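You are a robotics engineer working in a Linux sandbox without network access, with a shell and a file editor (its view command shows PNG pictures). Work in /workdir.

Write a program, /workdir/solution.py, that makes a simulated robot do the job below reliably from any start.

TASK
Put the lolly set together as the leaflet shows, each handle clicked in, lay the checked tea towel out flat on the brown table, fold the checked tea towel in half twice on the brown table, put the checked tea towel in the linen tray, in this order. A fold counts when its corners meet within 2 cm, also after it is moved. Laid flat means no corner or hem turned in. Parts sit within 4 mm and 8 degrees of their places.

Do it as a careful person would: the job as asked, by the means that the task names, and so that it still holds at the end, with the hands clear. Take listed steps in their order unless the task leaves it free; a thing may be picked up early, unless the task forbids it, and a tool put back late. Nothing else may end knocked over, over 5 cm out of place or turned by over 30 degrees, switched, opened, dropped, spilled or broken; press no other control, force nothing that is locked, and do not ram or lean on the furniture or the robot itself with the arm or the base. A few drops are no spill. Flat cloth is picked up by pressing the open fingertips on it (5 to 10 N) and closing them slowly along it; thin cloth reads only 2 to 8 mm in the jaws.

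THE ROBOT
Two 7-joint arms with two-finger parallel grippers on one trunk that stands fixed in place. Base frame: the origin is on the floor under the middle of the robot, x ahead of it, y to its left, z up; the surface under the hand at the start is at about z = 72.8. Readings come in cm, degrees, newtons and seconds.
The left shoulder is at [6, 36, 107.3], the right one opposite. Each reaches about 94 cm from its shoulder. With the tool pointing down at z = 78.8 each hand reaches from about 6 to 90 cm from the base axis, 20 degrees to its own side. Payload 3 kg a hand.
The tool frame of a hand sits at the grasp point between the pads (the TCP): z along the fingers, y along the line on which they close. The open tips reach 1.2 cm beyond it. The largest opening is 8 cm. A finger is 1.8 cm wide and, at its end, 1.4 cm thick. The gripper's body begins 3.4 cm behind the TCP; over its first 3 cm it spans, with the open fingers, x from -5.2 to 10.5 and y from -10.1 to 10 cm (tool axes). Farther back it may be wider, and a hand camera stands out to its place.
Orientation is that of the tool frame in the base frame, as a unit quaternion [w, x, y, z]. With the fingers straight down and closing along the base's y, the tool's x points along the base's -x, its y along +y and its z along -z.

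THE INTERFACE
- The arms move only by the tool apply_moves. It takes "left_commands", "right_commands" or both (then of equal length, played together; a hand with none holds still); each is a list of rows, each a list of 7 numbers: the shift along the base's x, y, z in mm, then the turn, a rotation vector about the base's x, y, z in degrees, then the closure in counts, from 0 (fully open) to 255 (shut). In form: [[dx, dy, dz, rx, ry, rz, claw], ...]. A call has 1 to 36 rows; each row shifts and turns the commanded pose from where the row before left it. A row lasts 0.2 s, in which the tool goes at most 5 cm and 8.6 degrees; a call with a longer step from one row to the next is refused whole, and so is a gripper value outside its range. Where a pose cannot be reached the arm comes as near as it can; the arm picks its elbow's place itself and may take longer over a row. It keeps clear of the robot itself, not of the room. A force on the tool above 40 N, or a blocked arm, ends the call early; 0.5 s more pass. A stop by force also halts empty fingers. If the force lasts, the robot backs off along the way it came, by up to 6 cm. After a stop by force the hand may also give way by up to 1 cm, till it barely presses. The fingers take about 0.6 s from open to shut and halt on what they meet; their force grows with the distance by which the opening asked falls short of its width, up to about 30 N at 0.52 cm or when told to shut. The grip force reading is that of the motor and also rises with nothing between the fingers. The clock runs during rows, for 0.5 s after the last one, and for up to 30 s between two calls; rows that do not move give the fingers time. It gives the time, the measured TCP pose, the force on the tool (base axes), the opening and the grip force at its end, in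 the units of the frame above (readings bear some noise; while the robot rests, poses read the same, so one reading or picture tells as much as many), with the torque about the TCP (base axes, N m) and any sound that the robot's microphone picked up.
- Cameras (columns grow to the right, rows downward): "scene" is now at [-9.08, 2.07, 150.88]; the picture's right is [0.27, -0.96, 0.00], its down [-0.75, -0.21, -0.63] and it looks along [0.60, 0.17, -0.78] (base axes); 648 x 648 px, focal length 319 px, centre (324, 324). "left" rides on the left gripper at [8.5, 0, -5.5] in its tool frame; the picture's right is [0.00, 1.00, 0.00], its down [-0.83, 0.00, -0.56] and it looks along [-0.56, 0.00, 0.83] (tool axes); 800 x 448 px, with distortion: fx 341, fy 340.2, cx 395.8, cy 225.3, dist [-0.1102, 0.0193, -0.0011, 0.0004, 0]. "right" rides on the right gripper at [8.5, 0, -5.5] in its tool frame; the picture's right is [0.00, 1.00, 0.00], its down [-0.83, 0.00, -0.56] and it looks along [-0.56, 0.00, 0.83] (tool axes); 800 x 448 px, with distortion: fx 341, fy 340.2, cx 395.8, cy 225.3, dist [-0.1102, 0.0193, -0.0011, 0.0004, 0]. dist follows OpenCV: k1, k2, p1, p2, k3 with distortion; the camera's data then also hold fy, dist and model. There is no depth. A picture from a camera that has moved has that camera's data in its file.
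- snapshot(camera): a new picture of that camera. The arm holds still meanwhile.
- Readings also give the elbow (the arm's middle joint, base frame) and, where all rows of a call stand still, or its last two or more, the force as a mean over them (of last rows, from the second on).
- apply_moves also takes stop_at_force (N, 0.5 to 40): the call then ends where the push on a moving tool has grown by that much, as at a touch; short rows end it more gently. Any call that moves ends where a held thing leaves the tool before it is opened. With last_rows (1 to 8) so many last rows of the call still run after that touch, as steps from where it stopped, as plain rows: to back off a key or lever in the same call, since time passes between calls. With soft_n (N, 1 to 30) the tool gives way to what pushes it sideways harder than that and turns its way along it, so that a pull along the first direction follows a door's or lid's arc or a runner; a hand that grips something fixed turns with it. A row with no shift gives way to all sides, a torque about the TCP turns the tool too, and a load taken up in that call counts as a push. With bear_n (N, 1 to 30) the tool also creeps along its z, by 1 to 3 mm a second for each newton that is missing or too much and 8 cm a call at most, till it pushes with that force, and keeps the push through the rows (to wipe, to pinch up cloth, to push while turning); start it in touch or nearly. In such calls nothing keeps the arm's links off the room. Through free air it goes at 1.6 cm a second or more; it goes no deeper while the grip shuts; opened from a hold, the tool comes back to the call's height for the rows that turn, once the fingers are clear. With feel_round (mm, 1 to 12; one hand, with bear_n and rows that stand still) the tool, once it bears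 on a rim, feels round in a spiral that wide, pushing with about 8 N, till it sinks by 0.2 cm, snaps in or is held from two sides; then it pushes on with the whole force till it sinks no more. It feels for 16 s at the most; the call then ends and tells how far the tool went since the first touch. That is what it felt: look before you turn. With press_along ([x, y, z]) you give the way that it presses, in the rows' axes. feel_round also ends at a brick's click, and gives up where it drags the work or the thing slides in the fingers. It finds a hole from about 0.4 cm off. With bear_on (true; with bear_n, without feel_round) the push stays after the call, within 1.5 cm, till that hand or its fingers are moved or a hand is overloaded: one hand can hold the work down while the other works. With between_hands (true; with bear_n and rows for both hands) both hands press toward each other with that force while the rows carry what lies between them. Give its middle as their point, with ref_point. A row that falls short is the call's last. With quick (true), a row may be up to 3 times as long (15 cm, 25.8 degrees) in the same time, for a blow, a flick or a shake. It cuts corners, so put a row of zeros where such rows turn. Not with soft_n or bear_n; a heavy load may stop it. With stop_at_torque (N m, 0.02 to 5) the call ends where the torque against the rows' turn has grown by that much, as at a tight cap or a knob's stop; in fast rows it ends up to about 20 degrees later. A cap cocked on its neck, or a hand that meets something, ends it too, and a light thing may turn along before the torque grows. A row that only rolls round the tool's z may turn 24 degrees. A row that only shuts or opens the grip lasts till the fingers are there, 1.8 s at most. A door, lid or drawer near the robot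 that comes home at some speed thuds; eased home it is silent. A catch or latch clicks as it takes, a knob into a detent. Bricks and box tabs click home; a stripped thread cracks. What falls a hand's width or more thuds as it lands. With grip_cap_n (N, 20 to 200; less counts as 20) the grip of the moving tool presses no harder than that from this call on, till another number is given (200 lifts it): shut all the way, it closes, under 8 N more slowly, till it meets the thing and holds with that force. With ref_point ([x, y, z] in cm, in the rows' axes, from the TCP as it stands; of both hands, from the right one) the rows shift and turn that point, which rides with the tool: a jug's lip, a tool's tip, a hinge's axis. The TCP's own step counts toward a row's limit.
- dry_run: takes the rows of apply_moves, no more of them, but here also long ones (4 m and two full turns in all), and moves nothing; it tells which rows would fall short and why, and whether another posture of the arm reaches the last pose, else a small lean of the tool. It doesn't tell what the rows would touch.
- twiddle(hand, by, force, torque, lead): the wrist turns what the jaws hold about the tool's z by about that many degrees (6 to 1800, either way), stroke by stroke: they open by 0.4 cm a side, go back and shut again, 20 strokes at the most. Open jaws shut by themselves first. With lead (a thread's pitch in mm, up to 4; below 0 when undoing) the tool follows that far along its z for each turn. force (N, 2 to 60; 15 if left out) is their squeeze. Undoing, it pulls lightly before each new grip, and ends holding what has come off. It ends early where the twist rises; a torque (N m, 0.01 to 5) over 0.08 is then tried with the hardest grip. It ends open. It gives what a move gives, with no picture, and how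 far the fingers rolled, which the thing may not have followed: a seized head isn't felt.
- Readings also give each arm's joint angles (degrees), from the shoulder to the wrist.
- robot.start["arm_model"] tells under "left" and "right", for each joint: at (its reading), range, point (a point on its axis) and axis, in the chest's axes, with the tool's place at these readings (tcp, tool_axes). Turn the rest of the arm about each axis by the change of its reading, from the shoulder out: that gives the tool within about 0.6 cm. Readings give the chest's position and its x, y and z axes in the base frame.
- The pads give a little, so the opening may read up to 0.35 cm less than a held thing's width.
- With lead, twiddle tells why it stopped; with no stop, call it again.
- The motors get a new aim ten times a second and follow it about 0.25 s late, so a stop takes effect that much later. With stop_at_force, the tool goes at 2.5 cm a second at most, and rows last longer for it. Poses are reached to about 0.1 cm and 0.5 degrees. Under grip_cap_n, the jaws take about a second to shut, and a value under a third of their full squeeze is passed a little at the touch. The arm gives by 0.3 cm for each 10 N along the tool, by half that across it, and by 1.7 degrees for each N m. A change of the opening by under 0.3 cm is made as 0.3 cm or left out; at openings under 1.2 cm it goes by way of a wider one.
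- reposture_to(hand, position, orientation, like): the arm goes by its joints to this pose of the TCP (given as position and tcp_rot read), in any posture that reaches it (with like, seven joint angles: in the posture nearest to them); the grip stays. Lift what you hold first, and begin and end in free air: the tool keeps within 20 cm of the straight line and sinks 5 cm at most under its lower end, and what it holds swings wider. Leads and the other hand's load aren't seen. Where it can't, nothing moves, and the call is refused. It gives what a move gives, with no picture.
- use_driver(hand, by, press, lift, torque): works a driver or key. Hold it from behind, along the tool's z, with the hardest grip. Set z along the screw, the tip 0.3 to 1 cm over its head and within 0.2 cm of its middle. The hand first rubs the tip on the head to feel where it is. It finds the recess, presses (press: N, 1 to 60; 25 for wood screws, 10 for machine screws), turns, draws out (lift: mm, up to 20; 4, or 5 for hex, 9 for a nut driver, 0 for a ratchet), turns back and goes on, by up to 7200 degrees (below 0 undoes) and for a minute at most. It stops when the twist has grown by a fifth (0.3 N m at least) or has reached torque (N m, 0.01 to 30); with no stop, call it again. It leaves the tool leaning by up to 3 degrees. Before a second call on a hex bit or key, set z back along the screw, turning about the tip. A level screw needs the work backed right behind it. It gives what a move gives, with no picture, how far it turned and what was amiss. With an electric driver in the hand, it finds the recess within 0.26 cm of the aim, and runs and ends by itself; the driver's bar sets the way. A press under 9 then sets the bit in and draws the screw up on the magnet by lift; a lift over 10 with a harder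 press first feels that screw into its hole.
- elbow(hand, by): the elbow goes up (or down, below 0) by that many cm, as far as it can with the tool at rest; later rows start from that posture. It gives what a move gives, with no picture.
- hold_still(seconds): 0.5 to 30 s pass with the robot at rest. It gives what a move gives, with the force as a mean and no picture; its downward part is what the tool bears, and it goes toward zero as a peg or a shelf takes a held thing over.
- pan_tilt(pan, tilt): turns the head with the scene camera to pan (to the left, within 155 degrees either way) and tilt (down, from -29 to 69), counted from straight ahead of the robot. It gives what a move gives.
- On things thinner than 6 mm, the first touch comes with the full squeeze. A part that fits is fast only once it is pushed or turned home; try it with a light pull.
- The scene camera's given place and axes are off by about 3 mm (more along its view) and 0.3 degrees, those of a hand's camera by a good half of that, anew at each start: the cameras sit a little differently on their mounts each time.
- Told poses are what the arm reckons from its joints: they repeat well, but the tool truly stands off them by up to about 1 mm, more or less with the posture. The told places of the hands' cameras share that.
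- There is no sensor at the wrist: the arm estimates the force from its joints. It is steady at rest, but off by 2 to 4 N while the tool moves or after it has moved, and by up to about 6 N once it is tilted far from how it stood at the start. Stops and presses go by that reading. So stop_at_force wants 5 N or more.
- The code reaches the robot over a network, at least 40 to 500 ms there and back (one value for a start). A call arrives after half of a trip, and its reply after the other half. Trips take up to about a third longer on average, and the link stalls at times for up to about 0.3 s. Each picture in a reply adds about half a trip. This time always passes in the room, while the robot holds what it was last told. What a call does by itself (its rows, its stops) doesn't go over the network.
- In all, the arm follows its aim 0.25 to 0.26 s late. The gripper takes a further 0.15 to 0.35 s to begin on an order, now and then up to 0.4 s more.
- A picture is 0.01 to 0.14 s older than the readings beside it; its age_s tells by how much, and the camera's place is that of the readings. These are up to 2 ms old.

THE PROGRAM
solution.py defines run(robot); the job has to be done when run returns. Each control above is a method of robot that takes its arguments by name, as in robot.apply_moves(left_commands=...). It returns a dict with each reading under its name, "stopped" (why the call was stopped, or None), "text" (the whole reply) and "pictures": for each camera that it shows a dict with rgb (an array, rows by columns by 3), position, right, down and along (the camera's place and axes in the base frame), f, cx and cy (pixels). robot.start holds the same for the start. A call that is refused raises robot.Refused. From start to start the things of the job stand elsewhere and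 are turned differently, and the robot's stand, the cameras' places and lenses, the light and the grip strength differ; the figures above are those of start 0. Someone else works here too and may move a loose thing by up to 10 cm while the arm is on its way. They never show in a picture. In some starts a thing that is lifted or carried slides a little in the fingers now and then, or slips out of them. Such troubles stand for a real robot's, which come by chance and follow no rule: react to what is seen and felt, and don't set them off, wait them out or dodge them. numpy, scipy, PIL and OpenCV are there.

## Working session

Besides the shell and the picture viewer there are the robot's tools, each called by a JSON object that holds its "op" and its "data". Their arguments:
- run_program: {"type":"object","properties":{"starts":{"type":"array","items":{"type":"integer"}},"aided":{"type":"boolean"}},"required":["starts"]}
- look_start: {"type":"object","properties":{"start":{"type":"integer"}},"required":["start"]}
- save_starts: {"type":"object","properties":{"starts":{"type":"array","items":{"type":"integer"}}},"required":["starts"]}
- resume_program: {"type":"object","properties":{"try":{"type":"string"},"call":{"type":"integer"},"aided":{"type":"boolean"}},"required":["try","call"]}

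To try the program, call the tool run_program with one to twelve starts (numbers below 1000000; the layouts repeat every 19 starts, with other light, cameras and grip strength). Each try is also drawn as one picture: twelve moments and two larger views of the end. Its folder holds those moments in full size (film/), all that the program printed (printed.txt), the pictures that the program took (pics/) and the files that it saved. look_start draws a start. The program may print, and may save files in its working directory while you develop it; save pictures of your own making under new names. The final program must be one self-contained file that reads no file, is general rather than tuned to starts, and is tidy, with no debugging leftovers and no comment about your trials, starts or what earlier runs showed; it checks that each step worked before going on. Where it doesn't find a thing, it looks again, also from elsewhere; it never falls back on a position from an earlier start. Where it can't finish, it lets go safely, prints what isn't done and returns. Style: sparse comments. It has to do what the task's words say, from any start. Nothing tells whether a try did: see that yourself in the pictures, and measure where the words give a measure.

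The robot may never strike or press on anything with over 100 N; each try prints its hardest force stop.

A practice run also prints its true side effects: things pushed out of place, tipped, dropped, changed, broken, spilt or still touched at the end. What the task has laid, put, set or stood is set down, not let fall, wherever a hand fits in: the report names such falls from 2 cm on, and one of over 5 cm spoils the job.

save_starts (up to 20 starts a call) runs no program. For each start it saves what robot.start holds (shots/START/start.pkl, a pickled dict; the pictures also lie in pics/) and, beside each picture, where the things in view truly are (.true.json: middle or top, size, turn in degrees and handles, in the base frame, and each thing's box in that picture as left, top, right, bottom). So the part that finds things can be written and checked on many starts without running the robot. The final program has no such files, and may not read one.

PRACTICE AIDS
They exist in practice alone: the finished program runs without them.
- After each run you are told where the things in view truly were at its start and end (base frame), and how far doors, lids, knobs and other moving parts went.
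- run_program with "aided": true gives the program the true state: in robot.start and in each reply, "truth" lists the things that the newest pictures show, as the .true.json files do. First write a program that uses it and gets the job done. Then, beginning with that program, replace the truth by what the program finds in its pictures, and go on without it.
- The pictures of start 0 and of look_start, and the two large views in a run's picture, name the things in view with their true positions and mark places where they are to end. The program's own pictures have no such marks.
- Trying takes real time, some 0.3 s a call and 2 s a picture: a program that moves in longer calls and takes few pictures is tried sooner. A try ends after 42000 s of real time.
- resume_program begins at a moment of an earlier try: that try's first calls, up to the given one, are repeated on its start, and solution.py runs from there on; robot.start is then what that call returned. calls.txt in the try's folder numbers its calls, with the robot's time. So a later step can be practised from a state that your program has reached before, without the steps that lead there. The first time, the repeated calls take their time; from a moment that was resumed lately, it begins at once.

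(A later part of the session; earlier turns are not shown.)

```bash
kill -- -$(cat /tmp/bash_jobs.1000/ee90608374be/pid); cd /workdir; cat src/10_vision.py src/12_models.py src/14_fit.py
```

```text
# ---------------------------------------------------------------- colours

def ramp(value, off, on):
    return np.clip((value - off) / (on - off), 0, 1)


def tints(rgb):
    """Log ratios red/green and green/blue, and the brightness."""
    rgb = rgb.astype(np.float32)
    ln = np.log(rgb + 6)
    return ln[..., 0] - ln[..., 1], ln[..., 1] - ln[..., 2], rgb.max(-1)


def brownness(a, b):
    return ramp(a, 0.08, 0.14) * ramp(b - a, 0.1, 0.04) * ramp(a + b, 1.0, 0.85) * ramp(a - b, 0.2, 0.14)


def backdrop(rgb):
    """The table's colour all over the picture, with its sheen and the cast of the light."""
    small = cv2.resize(rgb, None, fx=0.125, fy=0.125, interpolation=cv2.INTER_AREA).astype(np.float32)
    brown, log = brownness(*tints(small)[:2])[..., None], np.log(small + 6)
    level = ((log * brown).sum((0, 1)) + 30 * (log.mean() + [0.3, 0, -0.26])) / (brown.sum() + 30)
    for reach in (12, 5, 4):
        weight = brown * np.exp(-((log - level).mean(-1, keepdims=True) / 0.4) ** 2)
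        level = ((cv2.GaussianBlur(log * weight, (0, 0), reach) + 0.03 * level)
                 / (cv2.GaussianBlur(weight, (0, 0), reach)[..., None] + 0.03))
    return cv2.resize(np.exp(level).astype(np.float32) - 6, rgb.shape[1::-1])


def colour_map(picture, colour):
    """How much each pixel looks like one of the colours of the job, from 0 to 1."""
    if colour not in picture.cache:
        a, b, light = tints(cv2.GaussianBlur(picture.rgb, (0, 0), 0.6))
        a0, b0, light0 = tints(backdrop(picture.rgb))
        da, db, lighter = a - a0, b - b0, np.log((light + 6) / (light0 + 6))
        grey = ramp((a + b) / (a0 + b0), 0.62, 0.36) * ramp(light, 25, 45)
        deep = ramp(da + db + 0.4 * np.maximum(lighter, 0), 0.28, 0.5) * ramp(da, 0.02, 0.1) * ramp(light, 30, 55)
        washed_out = ramp(lighter, 0.19, 0.29) * ramp(da - 0.35 * db, -0.075, -0.04) * ramp(light, 150, 180)
        picture.cache.update(
            orange=np.maximum(deep, washed_out) * ramp(db - da, -0.08, -0.01),
            blue=ramp(a + b, -0.2, -0.45) * ramp(b, 0.0, -0.12),
            green=ramp(a, 0.05, -0.2) * ramp(b + 0.5 * a, 0.2, 0.4),
            pale=grey * ramp(a + b, -0.6, -0.35) * ramp(b - a, 0.3, 0.18),
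            check=ramp(b - a, 0.12, 0.2) * ramp(a, -0.04, -0.09) * ramp(b + a, 0.25, 0.15) * ramp(b, -0.06, -0.01),
            cloth=grey * ramp(b, -0.2, -0.12) * ramp(b, 0.5, 0.4),
            wood=ramp(db - da, 0.07, 0.13) * ramp(da, 0.12, 0.05) * ramp(db, -0.06, -0.01) * ramp(da, -0.35, -0.25),
            brown=brownness(a, b),
            black=ramp(light, 80, 50))
    return picture.cache[colour]


# ---------------------------------------------------------------- shapes

class Hull:
    """A convex solid."""

    def __init__(self, corners):
        self.corners = np.asarray(corners, float)
        hull = ConvexHull(self.corners)
        self.planes, face = np.unique(hull.equations.round(6), axis=0, return_inverse=True)
        face = face.ravel()
        edges = [(*np.delete(hull.simplices[i], k), face[i], face[j])
                 for i, near in enumerate(hull.neighbors) for k, j in enumerate(near) if face[i] < face[j]]
        self.edges, self.faces = np.hsplit(np.array(edges), 2)

    def distance(self, points):
        """Signed distance, which near edges errs on the short side."""
        return (points @ self.planes[:, :3].T + self.planes[:, 3]).max(-1)

    def entry(self, eye, points, grow):
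        """Where the line from the eye (0) through each point (1) enters the solid; inf if it misses."""
        height = self.planes[:, :3] @ eye + self.planes[:, 3] - grow
        rate = (points - eye) @ self.planes[:, :3].T
        cut = -height / np.where(np.abs(rate) < 1e-9, 1e-9, rate)
        near, far = np.where(rate < 0, cut, -np.inf).max(1), np.where(rate >= 0, cut, np.inf).min(1)
        return np.where((near < far) & (far > 0), near, np.inf)

    def outline(self, eye, spacing):
        """Points on the silhouette and the outward direction at each."""
        facing = self.planes[:, :3] @ eye + self.planes[:, 3] > 0
        a, b = self.corners[self.edges[facing[self.faces[:, 0]] != facing[self.faces[:, 1]]].T]
        outward = unit(np.cross(b - a, a - eye))
        outward *= np.sign(((a - self.corners.mean(0)) * outward).sum(1, keepdims=True))
        counts = np.maximum(1, np.round(norm(np.cross(b - a, unit(a - eye))) / spacing)).astype(int)
        edge = np.repeat(np.arange(len(a)), counts)
        share = (np.arange(len(edge)) - (np.cumsum(counts) - counts)[edge] + 0.5) / counts[edge]
        return a[edge] + share[:, None] * (b - a)[edge], outward[edge]


def box(low, high):
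    return Hull(list(itertools.product(*zip(low, high))))


def taper(*levels):
    """Solid through rectangles given as (z, width in x, width in y)."""
    return Hull([(i * wx / 2, j * wy / 2, z) for z, wx, wy in levels for i in (-1, 1) for j in (-1, 1)])


def turned(*levels):
    """Solid through circles given as (z, diameter)."""
    return Hull([heading(a) * d / 2 + z * Z for z, d in levels for a in np.arange(0, 360, 18)])


class Shape:
    def __init__(self, name, colour, hulls, rests=(), grain=0.6):
        self.name, self.colour, self.hulls = name, colour, hulls
        self.corners = np.vstack([h.corners for h in hulls])
        self.middle = (self.corners.min(0) + self.corners.max(0)) / 2
        self.radius = norm(self.corners - self.middle).max()
        self.rests = [self.resting(R) for R in rests or [np.eye(3)]]
        skin = []
        for hull in hulls:
            for a, b, c in hull.corners[ConvexHull(hull.corners).simplices]:
                n = int(1.5 * max(norm(b - a), norm(c - a), norm(c - b)) / grain) + 1
                skin += [a + (i * (b - a) + j * (c - a)) / n for i in range(n + 1) for j in range(n + 1 - i)]
        skin = np.vstack([self.corners, skin])
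        skin = skin[self.distance(skin) > -0.01]
        self.skin = skin[np.unique(np.round(skin / grain), axis=0, return_index=True)[1]]

    def resting(self, R):
        return frame(-at_height(R @ self.middle, (self.corners @ R.T)[:, 2].min()), R)

    def distance(self, points):
        return np.min([h.distance(points) for h in self.hulls], 0)


class Thing:
    def __init__(self, shape, pose):
        self.shape, self.pose = shape, pose

    @property
    def middle(self):
        return apply(self.pose, self.shape.middle)

    @property
    def skin(self):
        return apply(self.pose, self.shape.skin)

    @property
    def lowest(self):
        return float(apply(self.pose, self.shape.corners)[:, 2].min())

    def distance(self, points):
        return self.shape.distance(apply(inverse(self.pose), points))

    def entry(self, eye, points, grow):
        back = inverse(self.pose)
        return np.min([h.entry(apply(back, eye), apply(back, points), grow) for h in self.shape.hulls], 0)

    def outline(self, picture, spacing=4.0):
        eye = apply(inverse(self.pose), picture.eye)
        pixel = norm(eye - self.shape.middle) / picture.focal[0]
        found = [h.outline(eye, spacing * pixel) for h in self.shape.hulls]
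        points, outward = (np.vstack(part) for part in zip(*found))
        free = np.all([np.isinf(h.entry(eye, points + k * pixel * outward, 0.0))
                       for h in self.shape.hulls for k in (0.5, 2.5)], 0)
        return points[free], outward[free]

    def draw(self, picture, canvas, value=1):
        for hull in self.shape.hulls:
            a, b = apply(self.pose, hull.corners)[hull.edges.T]
            points = np.linspace(a, b, 5).reshape(-1, 3)
            points = points[picture.depth(points) > 1.0]
            if len(points) > 2:
                rim = cv2.convexHull(np.round(16 * picture.project(points)).astype(np.int32))
                cv2.fillConvexPoly(canvas, rim, value, shift=4)
        return canvas


def rounded(wx, wy, cut, *heights):
    return Hull([(i * (wx / 2 - a), j * (wy / 2 - cut + a), z)
                 for i in (-1, 1) for j in (-1, 1) for a in (0, cut) for z in heights])


# The parts have z up as they sit in the finished set, and x across their thin side.
MOULD = Shape("mould", "pale",
              [taper((0, 1.4, 3.1), (1.6, 2.0, 4.0), (6.4, 2.0, 4.0)), taper((6.4, 2.7, 4.7), (7.2, 2.7, 4.7))],
              [rot(Y, 180), rot(Y, 86), rot(X, 86), np.eye(3)])
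HANDLE = Shape("handle", "orange",
               [taper((0, 0.28, 0.5), (0.4, 0.28, 1.0), (4.4, 0.28, 1.0)),
                taper((4.38, 1.15, 3.1), (4.68, 1.45, 3.4), (5.1, 1.45, 3.4)),
                taper((5.1, 2.66, 4.64), (5.38, 2.66, 4.64)), rounded(0.86, 2.18, 0.18, 5.38, 8.5)],
               [rot(Y, 106), rot(Y, 77), rot(X, 111), rot(X, 68)])
FUNNEL = Shape("funnel", "green",
               [turned((0, 0.78), (0.4, 1.1), (2.5, 1.1)), turned((2.45, 1.65), (4.42, 4.32), (5.4, 4.32))],
               [rot(Y, 180), rot(Y, 69), rot(Y, 90)])
STAND = Shape("stand", "blue", [box((-8.2, -3.6, 0), (8.2, 3.6, 4.2)), box((-1.4, 3.6, 0), (1.4, 6.8, 4.2))], grain=0.9)
BLOCK = Shape("block", "wood", [taper((0, 16.4, 5.2), (3.0, 16.4, 5.2))], grain=0.9)
TRAY = Shape("tray", "wood", [rounded(31.0, 23.0, 1.0, 0, 3.5)], grain=1.5)
LEAFLET = Shape("leaflet", "pale", [taper((0, 19.3, 42.0), (26.5, 0.3, 42.0))], grain=2.0)
TABLE = Shape("table", "brown", [box((0, -64, -3), (70, 64, 0))], grain=30.0)
TABLE_HEIGHT = 72.8
TRAY_FLOOR = 0.6
JAW_ROOM = 0.7

SEATS = ([(MOULD, frame((x, 0, 0.8))) for x in (-5.6, 0, 5.6)]
         + [(HANDLE, frame((x, 0, 2.95))) for x in (-5.6, 0, 5.6)]
         + [(FUNNEL, frame((0, 5.4, 1.65)))])
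DEPTHS = {MOULD: 3.4, HANDLE: 5.05, FUNNEL: 2.55}

PAD = Shape("pad", "black", [Hull([(s * x, y, z) for s in (-1, 1) for y in (0.0, 1.02)
                                   for x, z in ((0.8, -0.56), (0.8, 0.95), (0.7, 1.14), (0.52, 1.22))])])
FINGER = Shape("finger", "pale",
               [box((-0.88, 0, -0.58), (0.88, 1.42, TIP)),
                Hull([(s * x, y, z) for s in (-1, 1) for x, y, z in (
                    (0.9, 0.9, -0.5), (0.9, 1.6, -0.5), (1.05, 2.65, -2.5), (1.05, 1.5, -4.0), (1.05, 2.65, -4.0))])])
GRIPPER = Shape("gripper", "pale",
                [taper((-3.4, 3.9, 20.0), (-5.0, 4.2, 20.5), (-10.0, 4.8, 20.2)),
                 box((-5.2, -1.8, -7.6), (-2.0, 1.8, -4.5)),
                 Hull([(x, y, z) for y in (-1.1, 1.1) for x, z in ((7.6, -6.1), (9.35, -4.9), (10.6, -6.7), (8.8, -7.9))]),
                 Hull([(x, y, z + dz) for y in (-0.5, 0.5) for dz in (-0.6, 0.6) for x, z in ((2, -8.8), (8.5, -6.7))]),
                 rounded(9.2, 9.2, 2.7, -10.0, -28.0)], grain=1.0)
BALL = Shape("ball", "pale", [turned(*((ARM_RADIUS * np.sin(a), 2.1 * ARM_RADIUS * np.cos(a)) for a in (-1.2, -0.4, 0.4, 1.2)))],
             grain=9.0)


def fingers(tool, opening, shape=FINGER):
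    return [Thing(shape, tool @ frame(R=rot(Z, turn)) @ frame(opening / 2 * Y)) for turn in (0, 180)]


def hand_parts(tool, opening):
    return fingers(tool, opening) + [Thing(GRIPPER, tool)]


def clearance(parts, points, enough=3.0):
    """Distance between solids and a cloud of points, up to `enough`."""
    for part in parts:
        local = apply(inverse(part.pose), points)
        for hull in part.shape.hulls:
            reach = max(enough, 0.0)
            near = ((local > hull.corners.min(0) - reach) & (local < hull.corners.max(0) + reach)).all(1)
            if near.any():
                enough = min(enough, float(hull.distance(local[near]).min()))
    return enough


def skin_of(things):
    return np.vstack([t.skin for t in things])


# ---------------------------------------------------------------- fitting shapes to pictures

def match_outline(thing, picture, reach, others=()):
    """Pairs points of the thing's silhouette with the colour edges found within `reach` pixels."""
    local, outward = thing.outline(picture)
    points = apply(thing.pose, local)
    pixels = picture.project(points)
    keep = picture.inside(pixels, 4) & (picture.depth(points) > 2)
    for other in others:
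        if other is not thing and keep.any():
            behind_too = other.shape.colour == thing.shape.colour
            keep[keep] = other.entry(picture.eye, points[keep], 0.15) > (1e3 if behind_too else 1.0)
    if not keep.any():
        return np.zeros((0, 3)), np.zeros((0, 2)), np.zeros((0, 2)), 0
    local, pixels = local[keep], pixels[keep]
    normals = unit(picture.project(apply(thing.pose, local + 0.02 * outward[keep])) - pixels)
    steps = np.arange(-reach - 4, reach + 4.1, 0.5)
    lines = pixels[:, None] + steps[:, None] * normals[:, None]
    profile = sample(picture.rgb, lines).astype(np.float32)
    alike = ndimage.uniform_filter1d(sample(colour_map(picture, thing.shape.colour), lines), 3, axis=1)
    drop = alike[:, 5:-11] - alike[:, 11:-5]
    best = (drop * (1 - 0.35 * np.abs(steps[8:-8]) / reach)).argmax(1)
    rows = np.arange(len(best))
    window = profile[rows[:, None], best[:, None] + np.arange(2, 15)]
    change = window[:, :2].mean(1) - window[:, -2:].mean(1)
    slope = np.maximum(((window[:, :-1] - window[:, 1:]) * change[:, None]).sum(-1), 0)
    slope = np.maximum(slope - 0.3 * slope.max(1, keepdims=True), 0) + 1e-6
    offset = steps[best + 8] + slope @ np.arange(-2.75, 3, 0.5) / slope.sum(1)
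    good = drop[rows, best] > 0.4
    return local[good], (pixels + offset[:, None] * normals)[good], normals[good], len(good)


def fit(thing, views, spread, axes=None, reaches=(10, 6, 4, 3)):
    """Moves the thing until its silhouette lies on the edges in the views.

    A view is a picture with the things that may hide this one. `spread` is the expected error of
    the pose, as shifts and turns in the frame `axes`; a zero holds that freedom fixed. Returns the
    share of the silhouette that lies on an edge.
    """
    axes = frame(thing.middle) if axes is None else axes
    first = inverse(axes) @ thing.pose
    basis = np.diag(np.asarray(spread, float))[np.nonzero(spread)]
    state, errors, total = np.zeros(len(basis)), np.zeros(0), 0

    def residuals(v, matches):
        pose = axes @ twist(v @ basis) @ first
        return np.concatenate([((picture.project(apply(pose, local)) - pixels) * normals).sum(1)
                               for (picture, _), (local, pixels, normals, _) in zip(views, matches)])

    for reach in reaches:
        matches = [match_outline(thing, picture, reach, others) for picture, others in views]
        total = sum(m[3] for m in matches)
        if sum(len(m[0]) for m in matches) < 8:
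            return 0.0
        state, errors = robust_solve(lambda v: residuals(v, matches), state, reach / 4)
        thing.pose = axes @ twist(state @ basis) @ first
    return float(ramp(np.abs(errors), 3.0, 1.0).sum() / total)


def robust_solve(residuals, state, scale):
    """Gauss-Newton with outliers weighed down and a unit prior on the state."""
    unit_steps = np.eye(len(state))
    for widen in (3, 2, 1, 1, 1):
        errors = residuals(state)
        J = np.column_stack([(residuals(state + 1e-3 * e) - errors) * 1e3 for e in unit_steps])
        weight = 4 / (1 + (errors / (scale * widen)) ** 2)
        state = state - np.linalg.solve(J.T @ (weight[:, None] * J) + unit_steps, J.T @ (weight * errors) + state)
    return state, residuals(state)


def calibrate_mount(pictures):
    """How a hand camera truly sits, from where it sees the pads of its own fingers."""
    spread = np.array([0.15, 0.15, 0.25, 0.05, 0.05, 0.2])
    state = np.zeros(6)

    def residuals(v, matches):
        for picture in pictures:
            picture.pose = picture.told @ twist(v * spread)
        return np.concatenate([((picture.project(apply(pad.pose, local)) - pixels) * normals).sum(1)
                               for picture, pad, (local, pixels, normals, _) in matches])

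    for reach in (14, 8, 4, 3):
        matches = [(p, pad, match_outline(pad, p, reach)) for p in pictures for pad in fingers(p.tool, p.opening, PAD)]
        state, errors = robust_solve(lambda v: residuals(v, matches), state, reach / 4)
    return twist(state * spread), float((np.abs(errors) < 1.5).sum() / sum(m[2][3] for m in matches))
```

```bash
cd /workdir; cat src/16_world.py src/18_room.py
```

```text
# ---------------------------------------------------------------- finding things

class Plan:
    """A level grid, on which pictures are laid out as if seen from above."""

    def __init__(self, origin, xs, ys, cell):
        self.origin, self.cell, self.corner = origin, cell, np.array([xs[0], ys[0]], float)
        columns, rows = np.meshgrid(np.arange(round((xs[1] - xs[0]) / cell)), np.arange(round((ys[1] - ys[0]) / cell)))
        self.points = self.place(np.stack([columns, rows], -1))

    def place(self, cells):
        flat = np.asarray(cells, float) * self.cell + self.corner
        return apply(self.origin, np.concatenate([flat, np.zeros_like(flat[..., :1])], -1))

    def cells(self, points):
        return (apply(inverse(self.origin), points)[..., :2] - self.corner) / self.cell

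    def lay(self, picture, image, height=0.0):
        return sample(image, picture.project(self.points + height * Z))


def disc(radius):
    size = 2 * max(int(round(radius)), 0) + 1
    return cv2.getStructuringElement(cv2.MORPH_ELLIPSE, (size, size))


def morph(mask, operation, radius):
    return cv2.morphologyEx(mask.astype(np.uint8), operation, disc(radius)) > 0


def largest(mask, weights=None):
    labels, count = ndimage.label(mask)
    if not count:
        return mask
    return labels == 1 + np.argmax(ndimage.sum_labels(mask if weights is None else weights, labels, 1 + np.arange(count)))


def cells_of(mask):
    return np.argwhere(mask)[:, ::-1].astype(np.float32)


def rectangle(points):
    """Middle, direction of the long side, length and width of the least rectangle round the points."""
    middle, (a, b), turn = cv2.minAreaRect(np.ascontiguousarray(points[:, :2], np.float32))
    return at_height(middle, points[:, 2].mean()), wrap(turn if a >= b else turn + 90, 180), max(a, b), min(a, b)


def find_table(picture, z):
    """The rectangle of the table's size that has its colour inside and the clearest edges."""
    a, b, light = tints(picture.rgb)
    looks = np.dstack([4 * a, 4 * b, np.log(light + 6)])
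    ahead = Plan(frame(z * Z), (45, 85), (-40, 40), 1.0)
    brown = ahead.lay(picture, looks)[ahead.lay(picture, colour_map(picture, "brown")) > 0.5]
    if not len(brown):
        return None
    off = (cv2.blur(looks, (3, 3)) - np.median(brown, 0)) * np.float32([1, 1, 0.5])
    looks = np.dstack([looks, ramp(norm(off) + np.abs(off[..., 0] - off[..., 1]), 0.9, 0.4)])
    found = []
    for turn in np.arange(-24, 24.1, 0.75):
        plan = Plan(frame(z * Z, rot(Z, turn)), (5, 140), (-110, 110), 0.5)
        laid = plan.lay(picture, looks)
        score = 2 * cv2.blur(laid[..., 3], (140, 256))
        for axis, length, half in ((1, 256, 70), (0, 140, 128)):
            smooth = cv2.blur(laid, (1, 25) if axis else (25, 1))
            step = np.tanh(norm((np.roll(smooth, 2, axis) - np.roll(smooth, -2, axis))[..., :3]) / 0.6)
            for side in (-1, 1):
                edge = ndimage.uniform_filter1d(step * np.roll(smooth[..., 3], 3 * side, axis), length, 1 - axis)
                score += np.roll(edge, -side * half, axis)
        score = score[134:-134, 76:-76]
        row, column = np.unravel_index(score.argmax(), score.shape)
        found.append((score.max(), turn, plan.place([column + 7.5, row + 134])))
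    score, turn, front = max(found, key=lambda f: f[0])
    return Thing(TABLE, frame(front, rot(Z, turn))) if score > 1.6 else None


def find_tray(picture, table):
    plan = Plan(table.pose, (0, 70), (-68, 68), 0.5)
    wood = cv2.GaussianBlur(plan.lay(picture, colour_map(picture, "wood"), 2.5), (0, 0), 1.5) > 0.35
    wood = largest(morph(ndimage.binary_fill_holes(wood), cv2.MORPH_OPEN, 3), wood)
    if wood.sum() < 1600:
        return None
    middle, turn, _, _ = rectangle(plan.place(cells_of(wood)))
    tray = Thing(TRAY, frame(middle, rot(Z, turn)))
    return tray if fit(tray, [(picture, hiders(picture))], (2, 2, 0, 0, 0, 5)) > 0.4 else None


def find_leaflet(picture, table):
    plan = Plan(table.pose, (25, 66), (-64, 64), 0.5)
    covered = (plan.lay(picture, colour_map(picture, "pale")) > 0.5) & ~(plan.lay(picture, towel_map(picture)) > 0.5)
    sheet = largest(morph(morph(covered, cv2.MORPH_CLOSE, 1), cv2.MORPH_OPEN, 1))
    lines = np.flatnonzero(sheet.any(1))
    if len(lines) < 40:
        return None
    foot = plan.place(np.column_stack([sheet[lines].argmax(1), lines]))
    on_line = max((np.abs((foot - a) @ np.cross(unit(b - a), Z)) < 0.6 for a, b in zip(foot, foot[25:])), key=np.sum)
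    first, last = foot[on_line][[0, -1]]
    along = unit(last - first)
    leaflet = Thing(LEAFLET, aim(last - 21 * along + 9.65 * np.cross(along, Z), Z, np.cross(along, Z)))
    fit(leaflet, [(picture, ())], (1, 1, 0, 0, 0, 2), reaches=(5, 3))
    return leaflet


def find_heap(picture, table):
    """Points that fill the crumpled towel."""
    plan = Plan(table.pose, (0, 70), (-50, 64), 1.5)
    footprint = plan.lay(picture, towel_map(picture)) > 0.5
    return np.vstack([plan.points[footprint & (plan.lay(picture, towel_map(picture), z) > 0.5)] + z * Z for z in (0.5, 2, 3.5)])


def coverage(thing, pictures, others):
    """Share of the thing's unhidden outside that shows its colour."""
    inner = thing.middle + 0.85 * (thing.skin - thing.middle)
    seen = [np.zeros(1)]
    for picture in pictures:
        shown = picture.inside(picture.project(inner))
        for other in hiders(picture, others):
            shown &= other.entry(picture.eye, inner, 0.1) > 1
        if shown.any():
            seen.append(sample(colour_map(picture, thing.shape.colour), picture.project(inner[shown])))
    return float(np.concatenate(seen).mean())


def hiders(picture, things=()):
    return list(things) + ([] if picture.tool is None else fingers(picture.tool, picture.opening))


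def shadow(picture, things, grow=2):
    canvas = np.zeros((picture.height, picture.width), np.uint8)
    for thing in things:
        thing.draw(picture, canvas)
    return morph(canvas, cv2.MORPH_DILATE, grow)


def towel_map(picture):
    """Pixels of the checked cloth, told from other pale things by its green stripes."""
    if "towel" not in picture.cache:
        per_cm = picture.focal[0] / max(1.3 * (picture.eye[2] - TABLE_HEIGHT), 10.0)
        stripes = morph(colour_map(picture, "check") > 0.5, cv2.MORPH_OPEN, 0.2 * per_cm)
        woven = largest(morph(stripes, cv2.MORPH_CLOSE, 2.2 * per_cm))
        woven &= woven.sum() > 25 * per_cm ** 2
        near = ndimage.distance_transform_edt(~woven) < 3.2 * per_cm if woven.any() else woven
        picture.cache["towel"] = (largest(near & (colour_map(picture, "cloth") > 0.5)) | woven).astype(np.float32)
    return picture.cache["towel"]


def evidence(picture, colour, known):
    """Per pixel: above 0 where it speaks for a thing of that colour, below 0 where against it."""
    alike = colour_map(picture, colour)
    covering = np.max([colour_map(picture, c) for c in ("orange", "blue", "green", "pale", "wood")], 0)
    votes = alike - 0.3 * (1 - alike) - 1.5 * (1 - covering)
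    votes[towel_map(picture) > 0.5] = -0.6
    taken = shadow(picture, [t for t in known if t.shape.colour == colour or t.shape is LEAFLET], 1)
    votes[taken] = np.minimum(votes[taken], 0.0)
    votes[shadow(picture, hiders(picture))] = 0.0
    return votes


def find(shape, pictures, table, known):
    """The best match for one more thing of this shape resting on the table, or None."""
    maps = [evidence(p, shape.colour, known) for p in pictures]

    def votes(points):
        seen = np.array([sample(m, p.project(points)) for p, m in zip(pictures, maps)])
        return seen.sum(0) / np.maximum((seen != 0).sum(0), 2)

    plan = Plan(table.pose, (0, 62), (-64, 64), 0.6)
    rough = np.max([votes(plan.points + z * Z) for z in (0.8, 1.6, 2.6)], 0)
    spots = plan.points[rough > 0.25]
    for other in known:
        spots = spots[other.distance(spots + Z) > 0.3]
    if not len(spots):
        return None
    spots = spots[::1 + len(spots) // 900]
    probe = shape.skin[::1 + len(shape.skin) // 50]
    probe = shape.middle + 0.9 * (probe - shape.middle)
    guesses = []
    for rest in shape.rests:
        poses = [frame(R=rot(Z, yaw)) @ rest for yaw in range(0, 360, 12)]
        scores = np.array([votes(spots[:, None] + apply(pose, probe)).mean(1) for pose in poses])
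        for _ in range(3):
            turn, spot = np.unravel_index(scores.argmax(), scores.shape)
            guesses.append((scores[turn, spot], shifted(poses[turn], spots[spot])))
            scores[:, norm(spots - spots[spot]) < 3] = -9
    best, top = None, 0.0
    for score, pose in guesses:
        if score > max(g[0] for g in guesses) - 0.35:
            thing = Thing(shape, pose)
            share = fit(thing, [(p, hiders(p, known)) for p in pictures if p.tool is not None],
                        (0.8, 0.8, 0.3, 0, 0, 10), reaches=(9, 6, 4, 3))
            filled = votes(apply(thing.pose, probe)).mean()
            if share > 0.4 and filled > 0.25 and share + filled > top:
                best, top = thing, share + filled
                best.score = round(share, 2), round(float(filled), 2)  #D
    return best


class Room:
    """What stands where, and moves of the arms that keep clear of it."""

    def __init__(self, rig):
        self.rig = rig
        self.table = self.tray = self.leaflet = self.stand = self.block = None
        self.loose, self.seated, self.carried = [], {}, {}
        self.heap = np.zeros((0, 3))

    @property
    def z(self):
        return TABLE_HEIGHT if self.table is None else self.table.pose[2, 3]

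    def things(self, but=None):
        fixed = [self.tray, self.leaflet, self.stand, self.block]
        return [t for t in fixed + self.loose + list(self.seated.values()) if t is not None and t is not but]

    def obstacles(self, but=None):
        return np.vstack([np.zeros((1, 3))] + [t.skin for t in self.things(but)])

    def set_height(self, z):
        rise = (z - self.z) * Z
        for thing in [self.table] + self.things():
            thing.pose = shifted(thing.pose, rise)

    def hand_room(self, parts, points):
        return min(clearance(parts, points), *(p.lowest - self.z for p in parts))

    def arm_room(self, hand, joints, points):
        balls = self.rig.arms[hand].balls(joints)[0]
        high = points[points[:, 2] > balls[:, 2].min() - ARM_RADIUS - 4]
        return norm(balls[:, None] - high).min(initial=balls[:, 2].min() - self.z) - ARM_RADIUS

    def room_between(self, joints):
        """Distance from each arm to the other arm and hand."""
        balls = {h: self.rig.arms[h].balls(joints[h])[0] for h in HANDS}
        room = norm(balls["left"][:, None] - balls["right"]).min() - 2 * ARM_RADIUS
        for hand in HANDS:
            body = Thing(GRIPPER, self.rig.arms[hand].tool_at(joints[hand]))
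            room = min(room, body.distance(balls[OTHER[hand]]).min() - ARM_RADIUS)
        return room

    def solids(self, hand, tool):
        parts = hand_parts(tool, self.rig.asked[hand])
        if hand in self.carried:
            shape, hold = self.carried[hand]
            parts.append(Thing(shape, tool @ inverse(hold)))
        return parts

    def swing_room(self, first, last, points):
        rig, room = self.rig, np.inf
        count = 2 + int(max(np.abs(last[h] - first[h])[:6].max() + 0.3 * abs(last[h][6] - first[h][6]) for h in last) / 8)
        for share in (np.arange(count) + 0.7) / count:
            joints = {h: first[h] + share * (last.get(h, first[h]) - first[h]) for h in HANDS}
            parts = {h: self.solids(h, rig.arms[h].tool_at(joints[h])) for h in HANDS}
            room = min(room, self.room_between(joints), clearance(parts["left"], skin_of(parts["right"])))
            for hand in last if len(points) else ():
                room = min(room, self.hand_room(parts[hand], points), self.arm_room(hand, joints[hand], points))
        return room

    def raised(self, pose, level):
        return shifted(pose, max(0.0, self.z + level - pose[2, 3]) * Z)

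    def route(self, now, ends):
        """The level at which a swing has room, the joints at its end, and that room."""
        points, best = self.obstacles(), (0, ends, -np.inf)
        for level in (0, 12, 18, 24, 31, 38, 46):
            first, last, reached = {}, {}, True
            for hand, arm in ((h, self.rig.arms[h]) for h in ends):
                for joints, found in ((now[hand], first), (ends[hand], last)):
                    found[hand] = joints
                    if arm.tool_at(joints)[2, 3] < self.z + level:
                        (found[hand],), (slack,) = arm.solve(self.raised(arm.tool_at(joints), level), joints)
                        reached &= slack >= 0
            if reached:
                room = min(self.swing_room({**now, **first}, last, points),
                           self.swing_room(now, first, ()) + 1.0, self.swing_room({**now, **last}, ends, ()) + 1.0)
                if room > best[2] + 0.1:
                    best = level, last, room
                if room > 2.0:
                    break
        return best

    def travel(self, goals, seeds=None):
        """Takes the hands to their goals: over what is in the way, and one after the other if need be."""
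        rig, best = self.rig, (-np.inf, [])
        stops = {}
        for hand, goal in goals.items():
            (joints,), (slack,) = rig.arms[hand].solve(goal, (seeds or {}).get(hand))
            if slack < 0:
                raise Failure(f"a goal is out of the {hand} arm's reach")
            stops[hand] = goal, joints
        orders = [[stops]]
        if len(goals) == 2:
            homes = {h: (self.home(h), rig.arms[h].solve(self.home(h))[0][0]) for h in HANDS}
            orders += [[{a: stops[a]}, {b: stops[b]}] for a, b in OTHER.items()]
            orders += [[{b: homes[b]}, {a: stops[a]}, {b: stops[b]}] for a, b in OTHER.items()]
        for order in orders:
            now, legs, room = {h: rig.joints(h) for h in HANDS}, [], np.inf
            for leg in order:
                ends = {h: stop[1] for h, stop in leg.items()}
                level, last, free = self.route(now, ends)
                legs.append(({h: stop[0] for h, stop in leg.items()}, level, last))
                now, room = {**now, **ends}, min(room, free)
            if room > best[0] + 0.3:
                best = room, legs
            if room > 1.3:
                break
        log("travel", list(goals), round(best[0], 1), [(list(g), l) for g, l, _ in best[1]]) if best[0] < 2 or len(best[1]) > 1 else 0  #D
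        if best[0] < 0.3:
            raise Failure("there is no clear way for the arms")
        for poses, level, joints in best[1]:
            highs = {h: self.raised(pose, level) for h, pose in poses.items()}
            self.go({h: self.raised(rig.pose(h), level) for h in poses})
            self.check(rig.swing(highs, joints), highs)
            self.go(poses)

    def go(self, goals, **options):
        if not all(self.rig.is_at(h, goal, 0.05) for h, goal in goals.items()):
            self.check(self.rig.move_both(goals, **options), goals)

    def check(self, stopped, goals):
        if stopped:
            raise Failure(f"a move was stopped: {stopped}")
        if not all(self.rig.is_at(h, goal, 0.6) for h, goal in goals.items()):
            log(self.rig.state["text"])  #D
            raise Failure("a hand did not get to its goal")

    def home(self, hand):
        return down([42, 50 * SIDE[hand], self.z + 48], 0, 20)

    def park(self, hands=HANDS):
        self.travel({h: self.home(h) for h in hands})

    def vantage(self, hand, target, distance, yaw, lean=-12):
        """The reachable pose nearest to the wished one from which a hand's camera looks at the target."""
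        poses, costs = [], []
        for turn, tilt, scale in itertools.product((0, 20, -20, 45, -45), (0, 12, -12, 24, -24, 40), (1, 0.8, 1.2)):
            tool = down((0, 0, 0), yaw + turn, lean + tilt)
            camera = tool @ self.rig.mounts[hand]
            poses.append(shifted(tool, target - scale * distance * camera[:3, 2] - camera[:3, 3]))
            costs.append(abs(turn) + abs(tilt) + 60 * abs(scale - 1))
        joints, slack = self.rig.arms[hand].solve(poses)
        points = self.obstacles()
        for k in np.argsort(costs + 2 * np.maximum(22 - slack, 0)):
            if slack[k] > 3 and min(self.hand_room(hand_parts(poses[k], OPEN), points),
                                    self.arm_room(hand, joints[k], points)) > 2.5:
                return poses[k]
        return None

    def look_at(self, hand, target, distance, yaws, lean=-12):
        pictures = []
        for yaw in yaws:
            pose = self.vantage(hand, target, distance, yaw, lean)
            if pose is not None:
                self.travel({hand: pose})
                pictures.append(self.rig.look(hand))
        return pictures

    def ease(self, hand, wished, joints):
        """The pose, with its joints, that keeps the fingertips at the wished place and turns the tool as little as it must."""
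        arm, point = self.rig.arms[hand], wished[:3, 3]
        hinge = np.cross(point - arm.shoulder, Z)
        turns = np.array(list(itertools.product((0, 12, 25, 40, 55, 70, -15), (0, 25, -25, 55, -55, 95, -95, 140, -140))))
        poses = [backed(frame(point, rot(hinge, tilt) @ rot(Z, spin) @ wished[:3, :3]), TIP) for tilt, spin in turns]
        poses = [shifted(p, max(0.0, point[2] - min(f.lowest for f in fingers(p, 1.0))) * Z) for p in poses]
        found, slack = arm.solve(poses, joints)
        costs = np.abs(turns) @ [1, 0.5] + 2 * np.maximum(20 - slack, 0) + np.maximum(np.abs(found - joints).max(1) - 110, 0)
        points = self.obstacles()
        for k in np.argsort(costs):
            if slack[k] > 3 and min(clearance(hand_parts(poses[k], 1.0), points), self.arm_room(hand, found[k], points)) > 0.3:
                return poses[k], found[k]
        raise Failure(f"a place is out of the {hand} arm's reach")

    def hidden(self, picture):
        """Pixels in which the robot or a thing hides the table."""
        rig, things = self.rig, hiders(picture, self.things(self.tray))
        arms = np.zeros((picture.height, picture.width), np.uint8)
        for hand in set(HANDS) - {picture.camera}:
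            things += hand_parts(rig.pose(hand), rig.opening(hand))
            for ball in rig.arms[hand].balls(rig.joints(hand))[0]:
                Thing(BALL, frame(ball)).draw(picture, arms)
        return shadow(picture, things, 3) | (arms > 0)

    def towel_site(self, but=()):
        """The best place for the open towel, its long side across, and the room round it."""
        sites = np.array([frame((x, y, 0), rot(Z, turn)) for turn, x, y in
                          itertools.product(range(-9, 10, 3), np.arange(19, 27, 0.5), range(-8, 22))])
        corners = np.array([(1, 1, 0), (1, -1, 0), (-1, -1, 0), (-1, 1, 0)]) * [SHORT / 2, LONG / 2, 0]
        rim = np.linspace(corners, np.roll(corners, 1, 0), 24, endpoint=False).reshape(-1, 3)
        local = rim @ sites[:, :3, :3].transpose(0, 2, 1) + sites[:, None, :3, 3]
        points = apply(self.table.pose, local) + 0.5 * Z
        free = np.min([t.distance(points).min(1) for t in self.things() if t not in but], 0)
        reach = np.max([norm(points[:, k] - self.rig.arms[h].shoulder) for k, h in enumerate(HANDS)], 0)
        k = np.argmin(np.maximum(5 - free, 0) ** 2 + np.maximum(4.5 - local[..., 0].min(1), 0) ** 2 + 0.1 * reach)
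        return self.table.pose @ sites[k], free[k]

    def calibrate_cameras(self):
        pictures = {h: [] for h in HANDS}
        for width in (5.0, 1.5):
            self.rig.grip(HANDS, width)
            for hand in HANDS:
                pictures[hand].append(self.rig.look(hand))
        for hand in HANDS:
            error, share = calibrate_mount(pictures[hand])
            log("mount", error[:3, 3], share)  #D
            if share > 0.4:
                self.rig.mount_errors[hand] = error

    def find_furniture(self):
        for pan, tilt in ((0, 45), (15, 40), (-15, 50)):
            self.rig.turn_head(pan, tilt)
            picture = self.rig.look("scene")
            self.table = self.table or find_table(picture, self.z)
            if self.table:
                self.tray = self.tray or find_tray(picture, self.table)
                self.leaflet = self.leaflet or find_leaflet(picture, self.table)
                self.heap = find_heap(picture, self.table)
            if self.tray and self.leaflet:
                return
        if self.table is None:
            raise Failure("the table was not found")

    def free_spots(self, xs, ys):
        """Places on the table and the distance of each from its rim and from the nearest thing."""
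        spots = Plan(frame(self.z * Z), xs, ys, 2.0).points.reshape(-1, 3)
        local = apply(inverse(self.table.pose), spots)
        rim = np.min([local[:, 0], 70 - local[:, 0], 64 - np.abs(local[:, 1])], 0)
        return spots, rim, cKDTree(np.vstack([self.obstacles(), self.heap])[:, :2]).query(spots[:, :2])[0]
```

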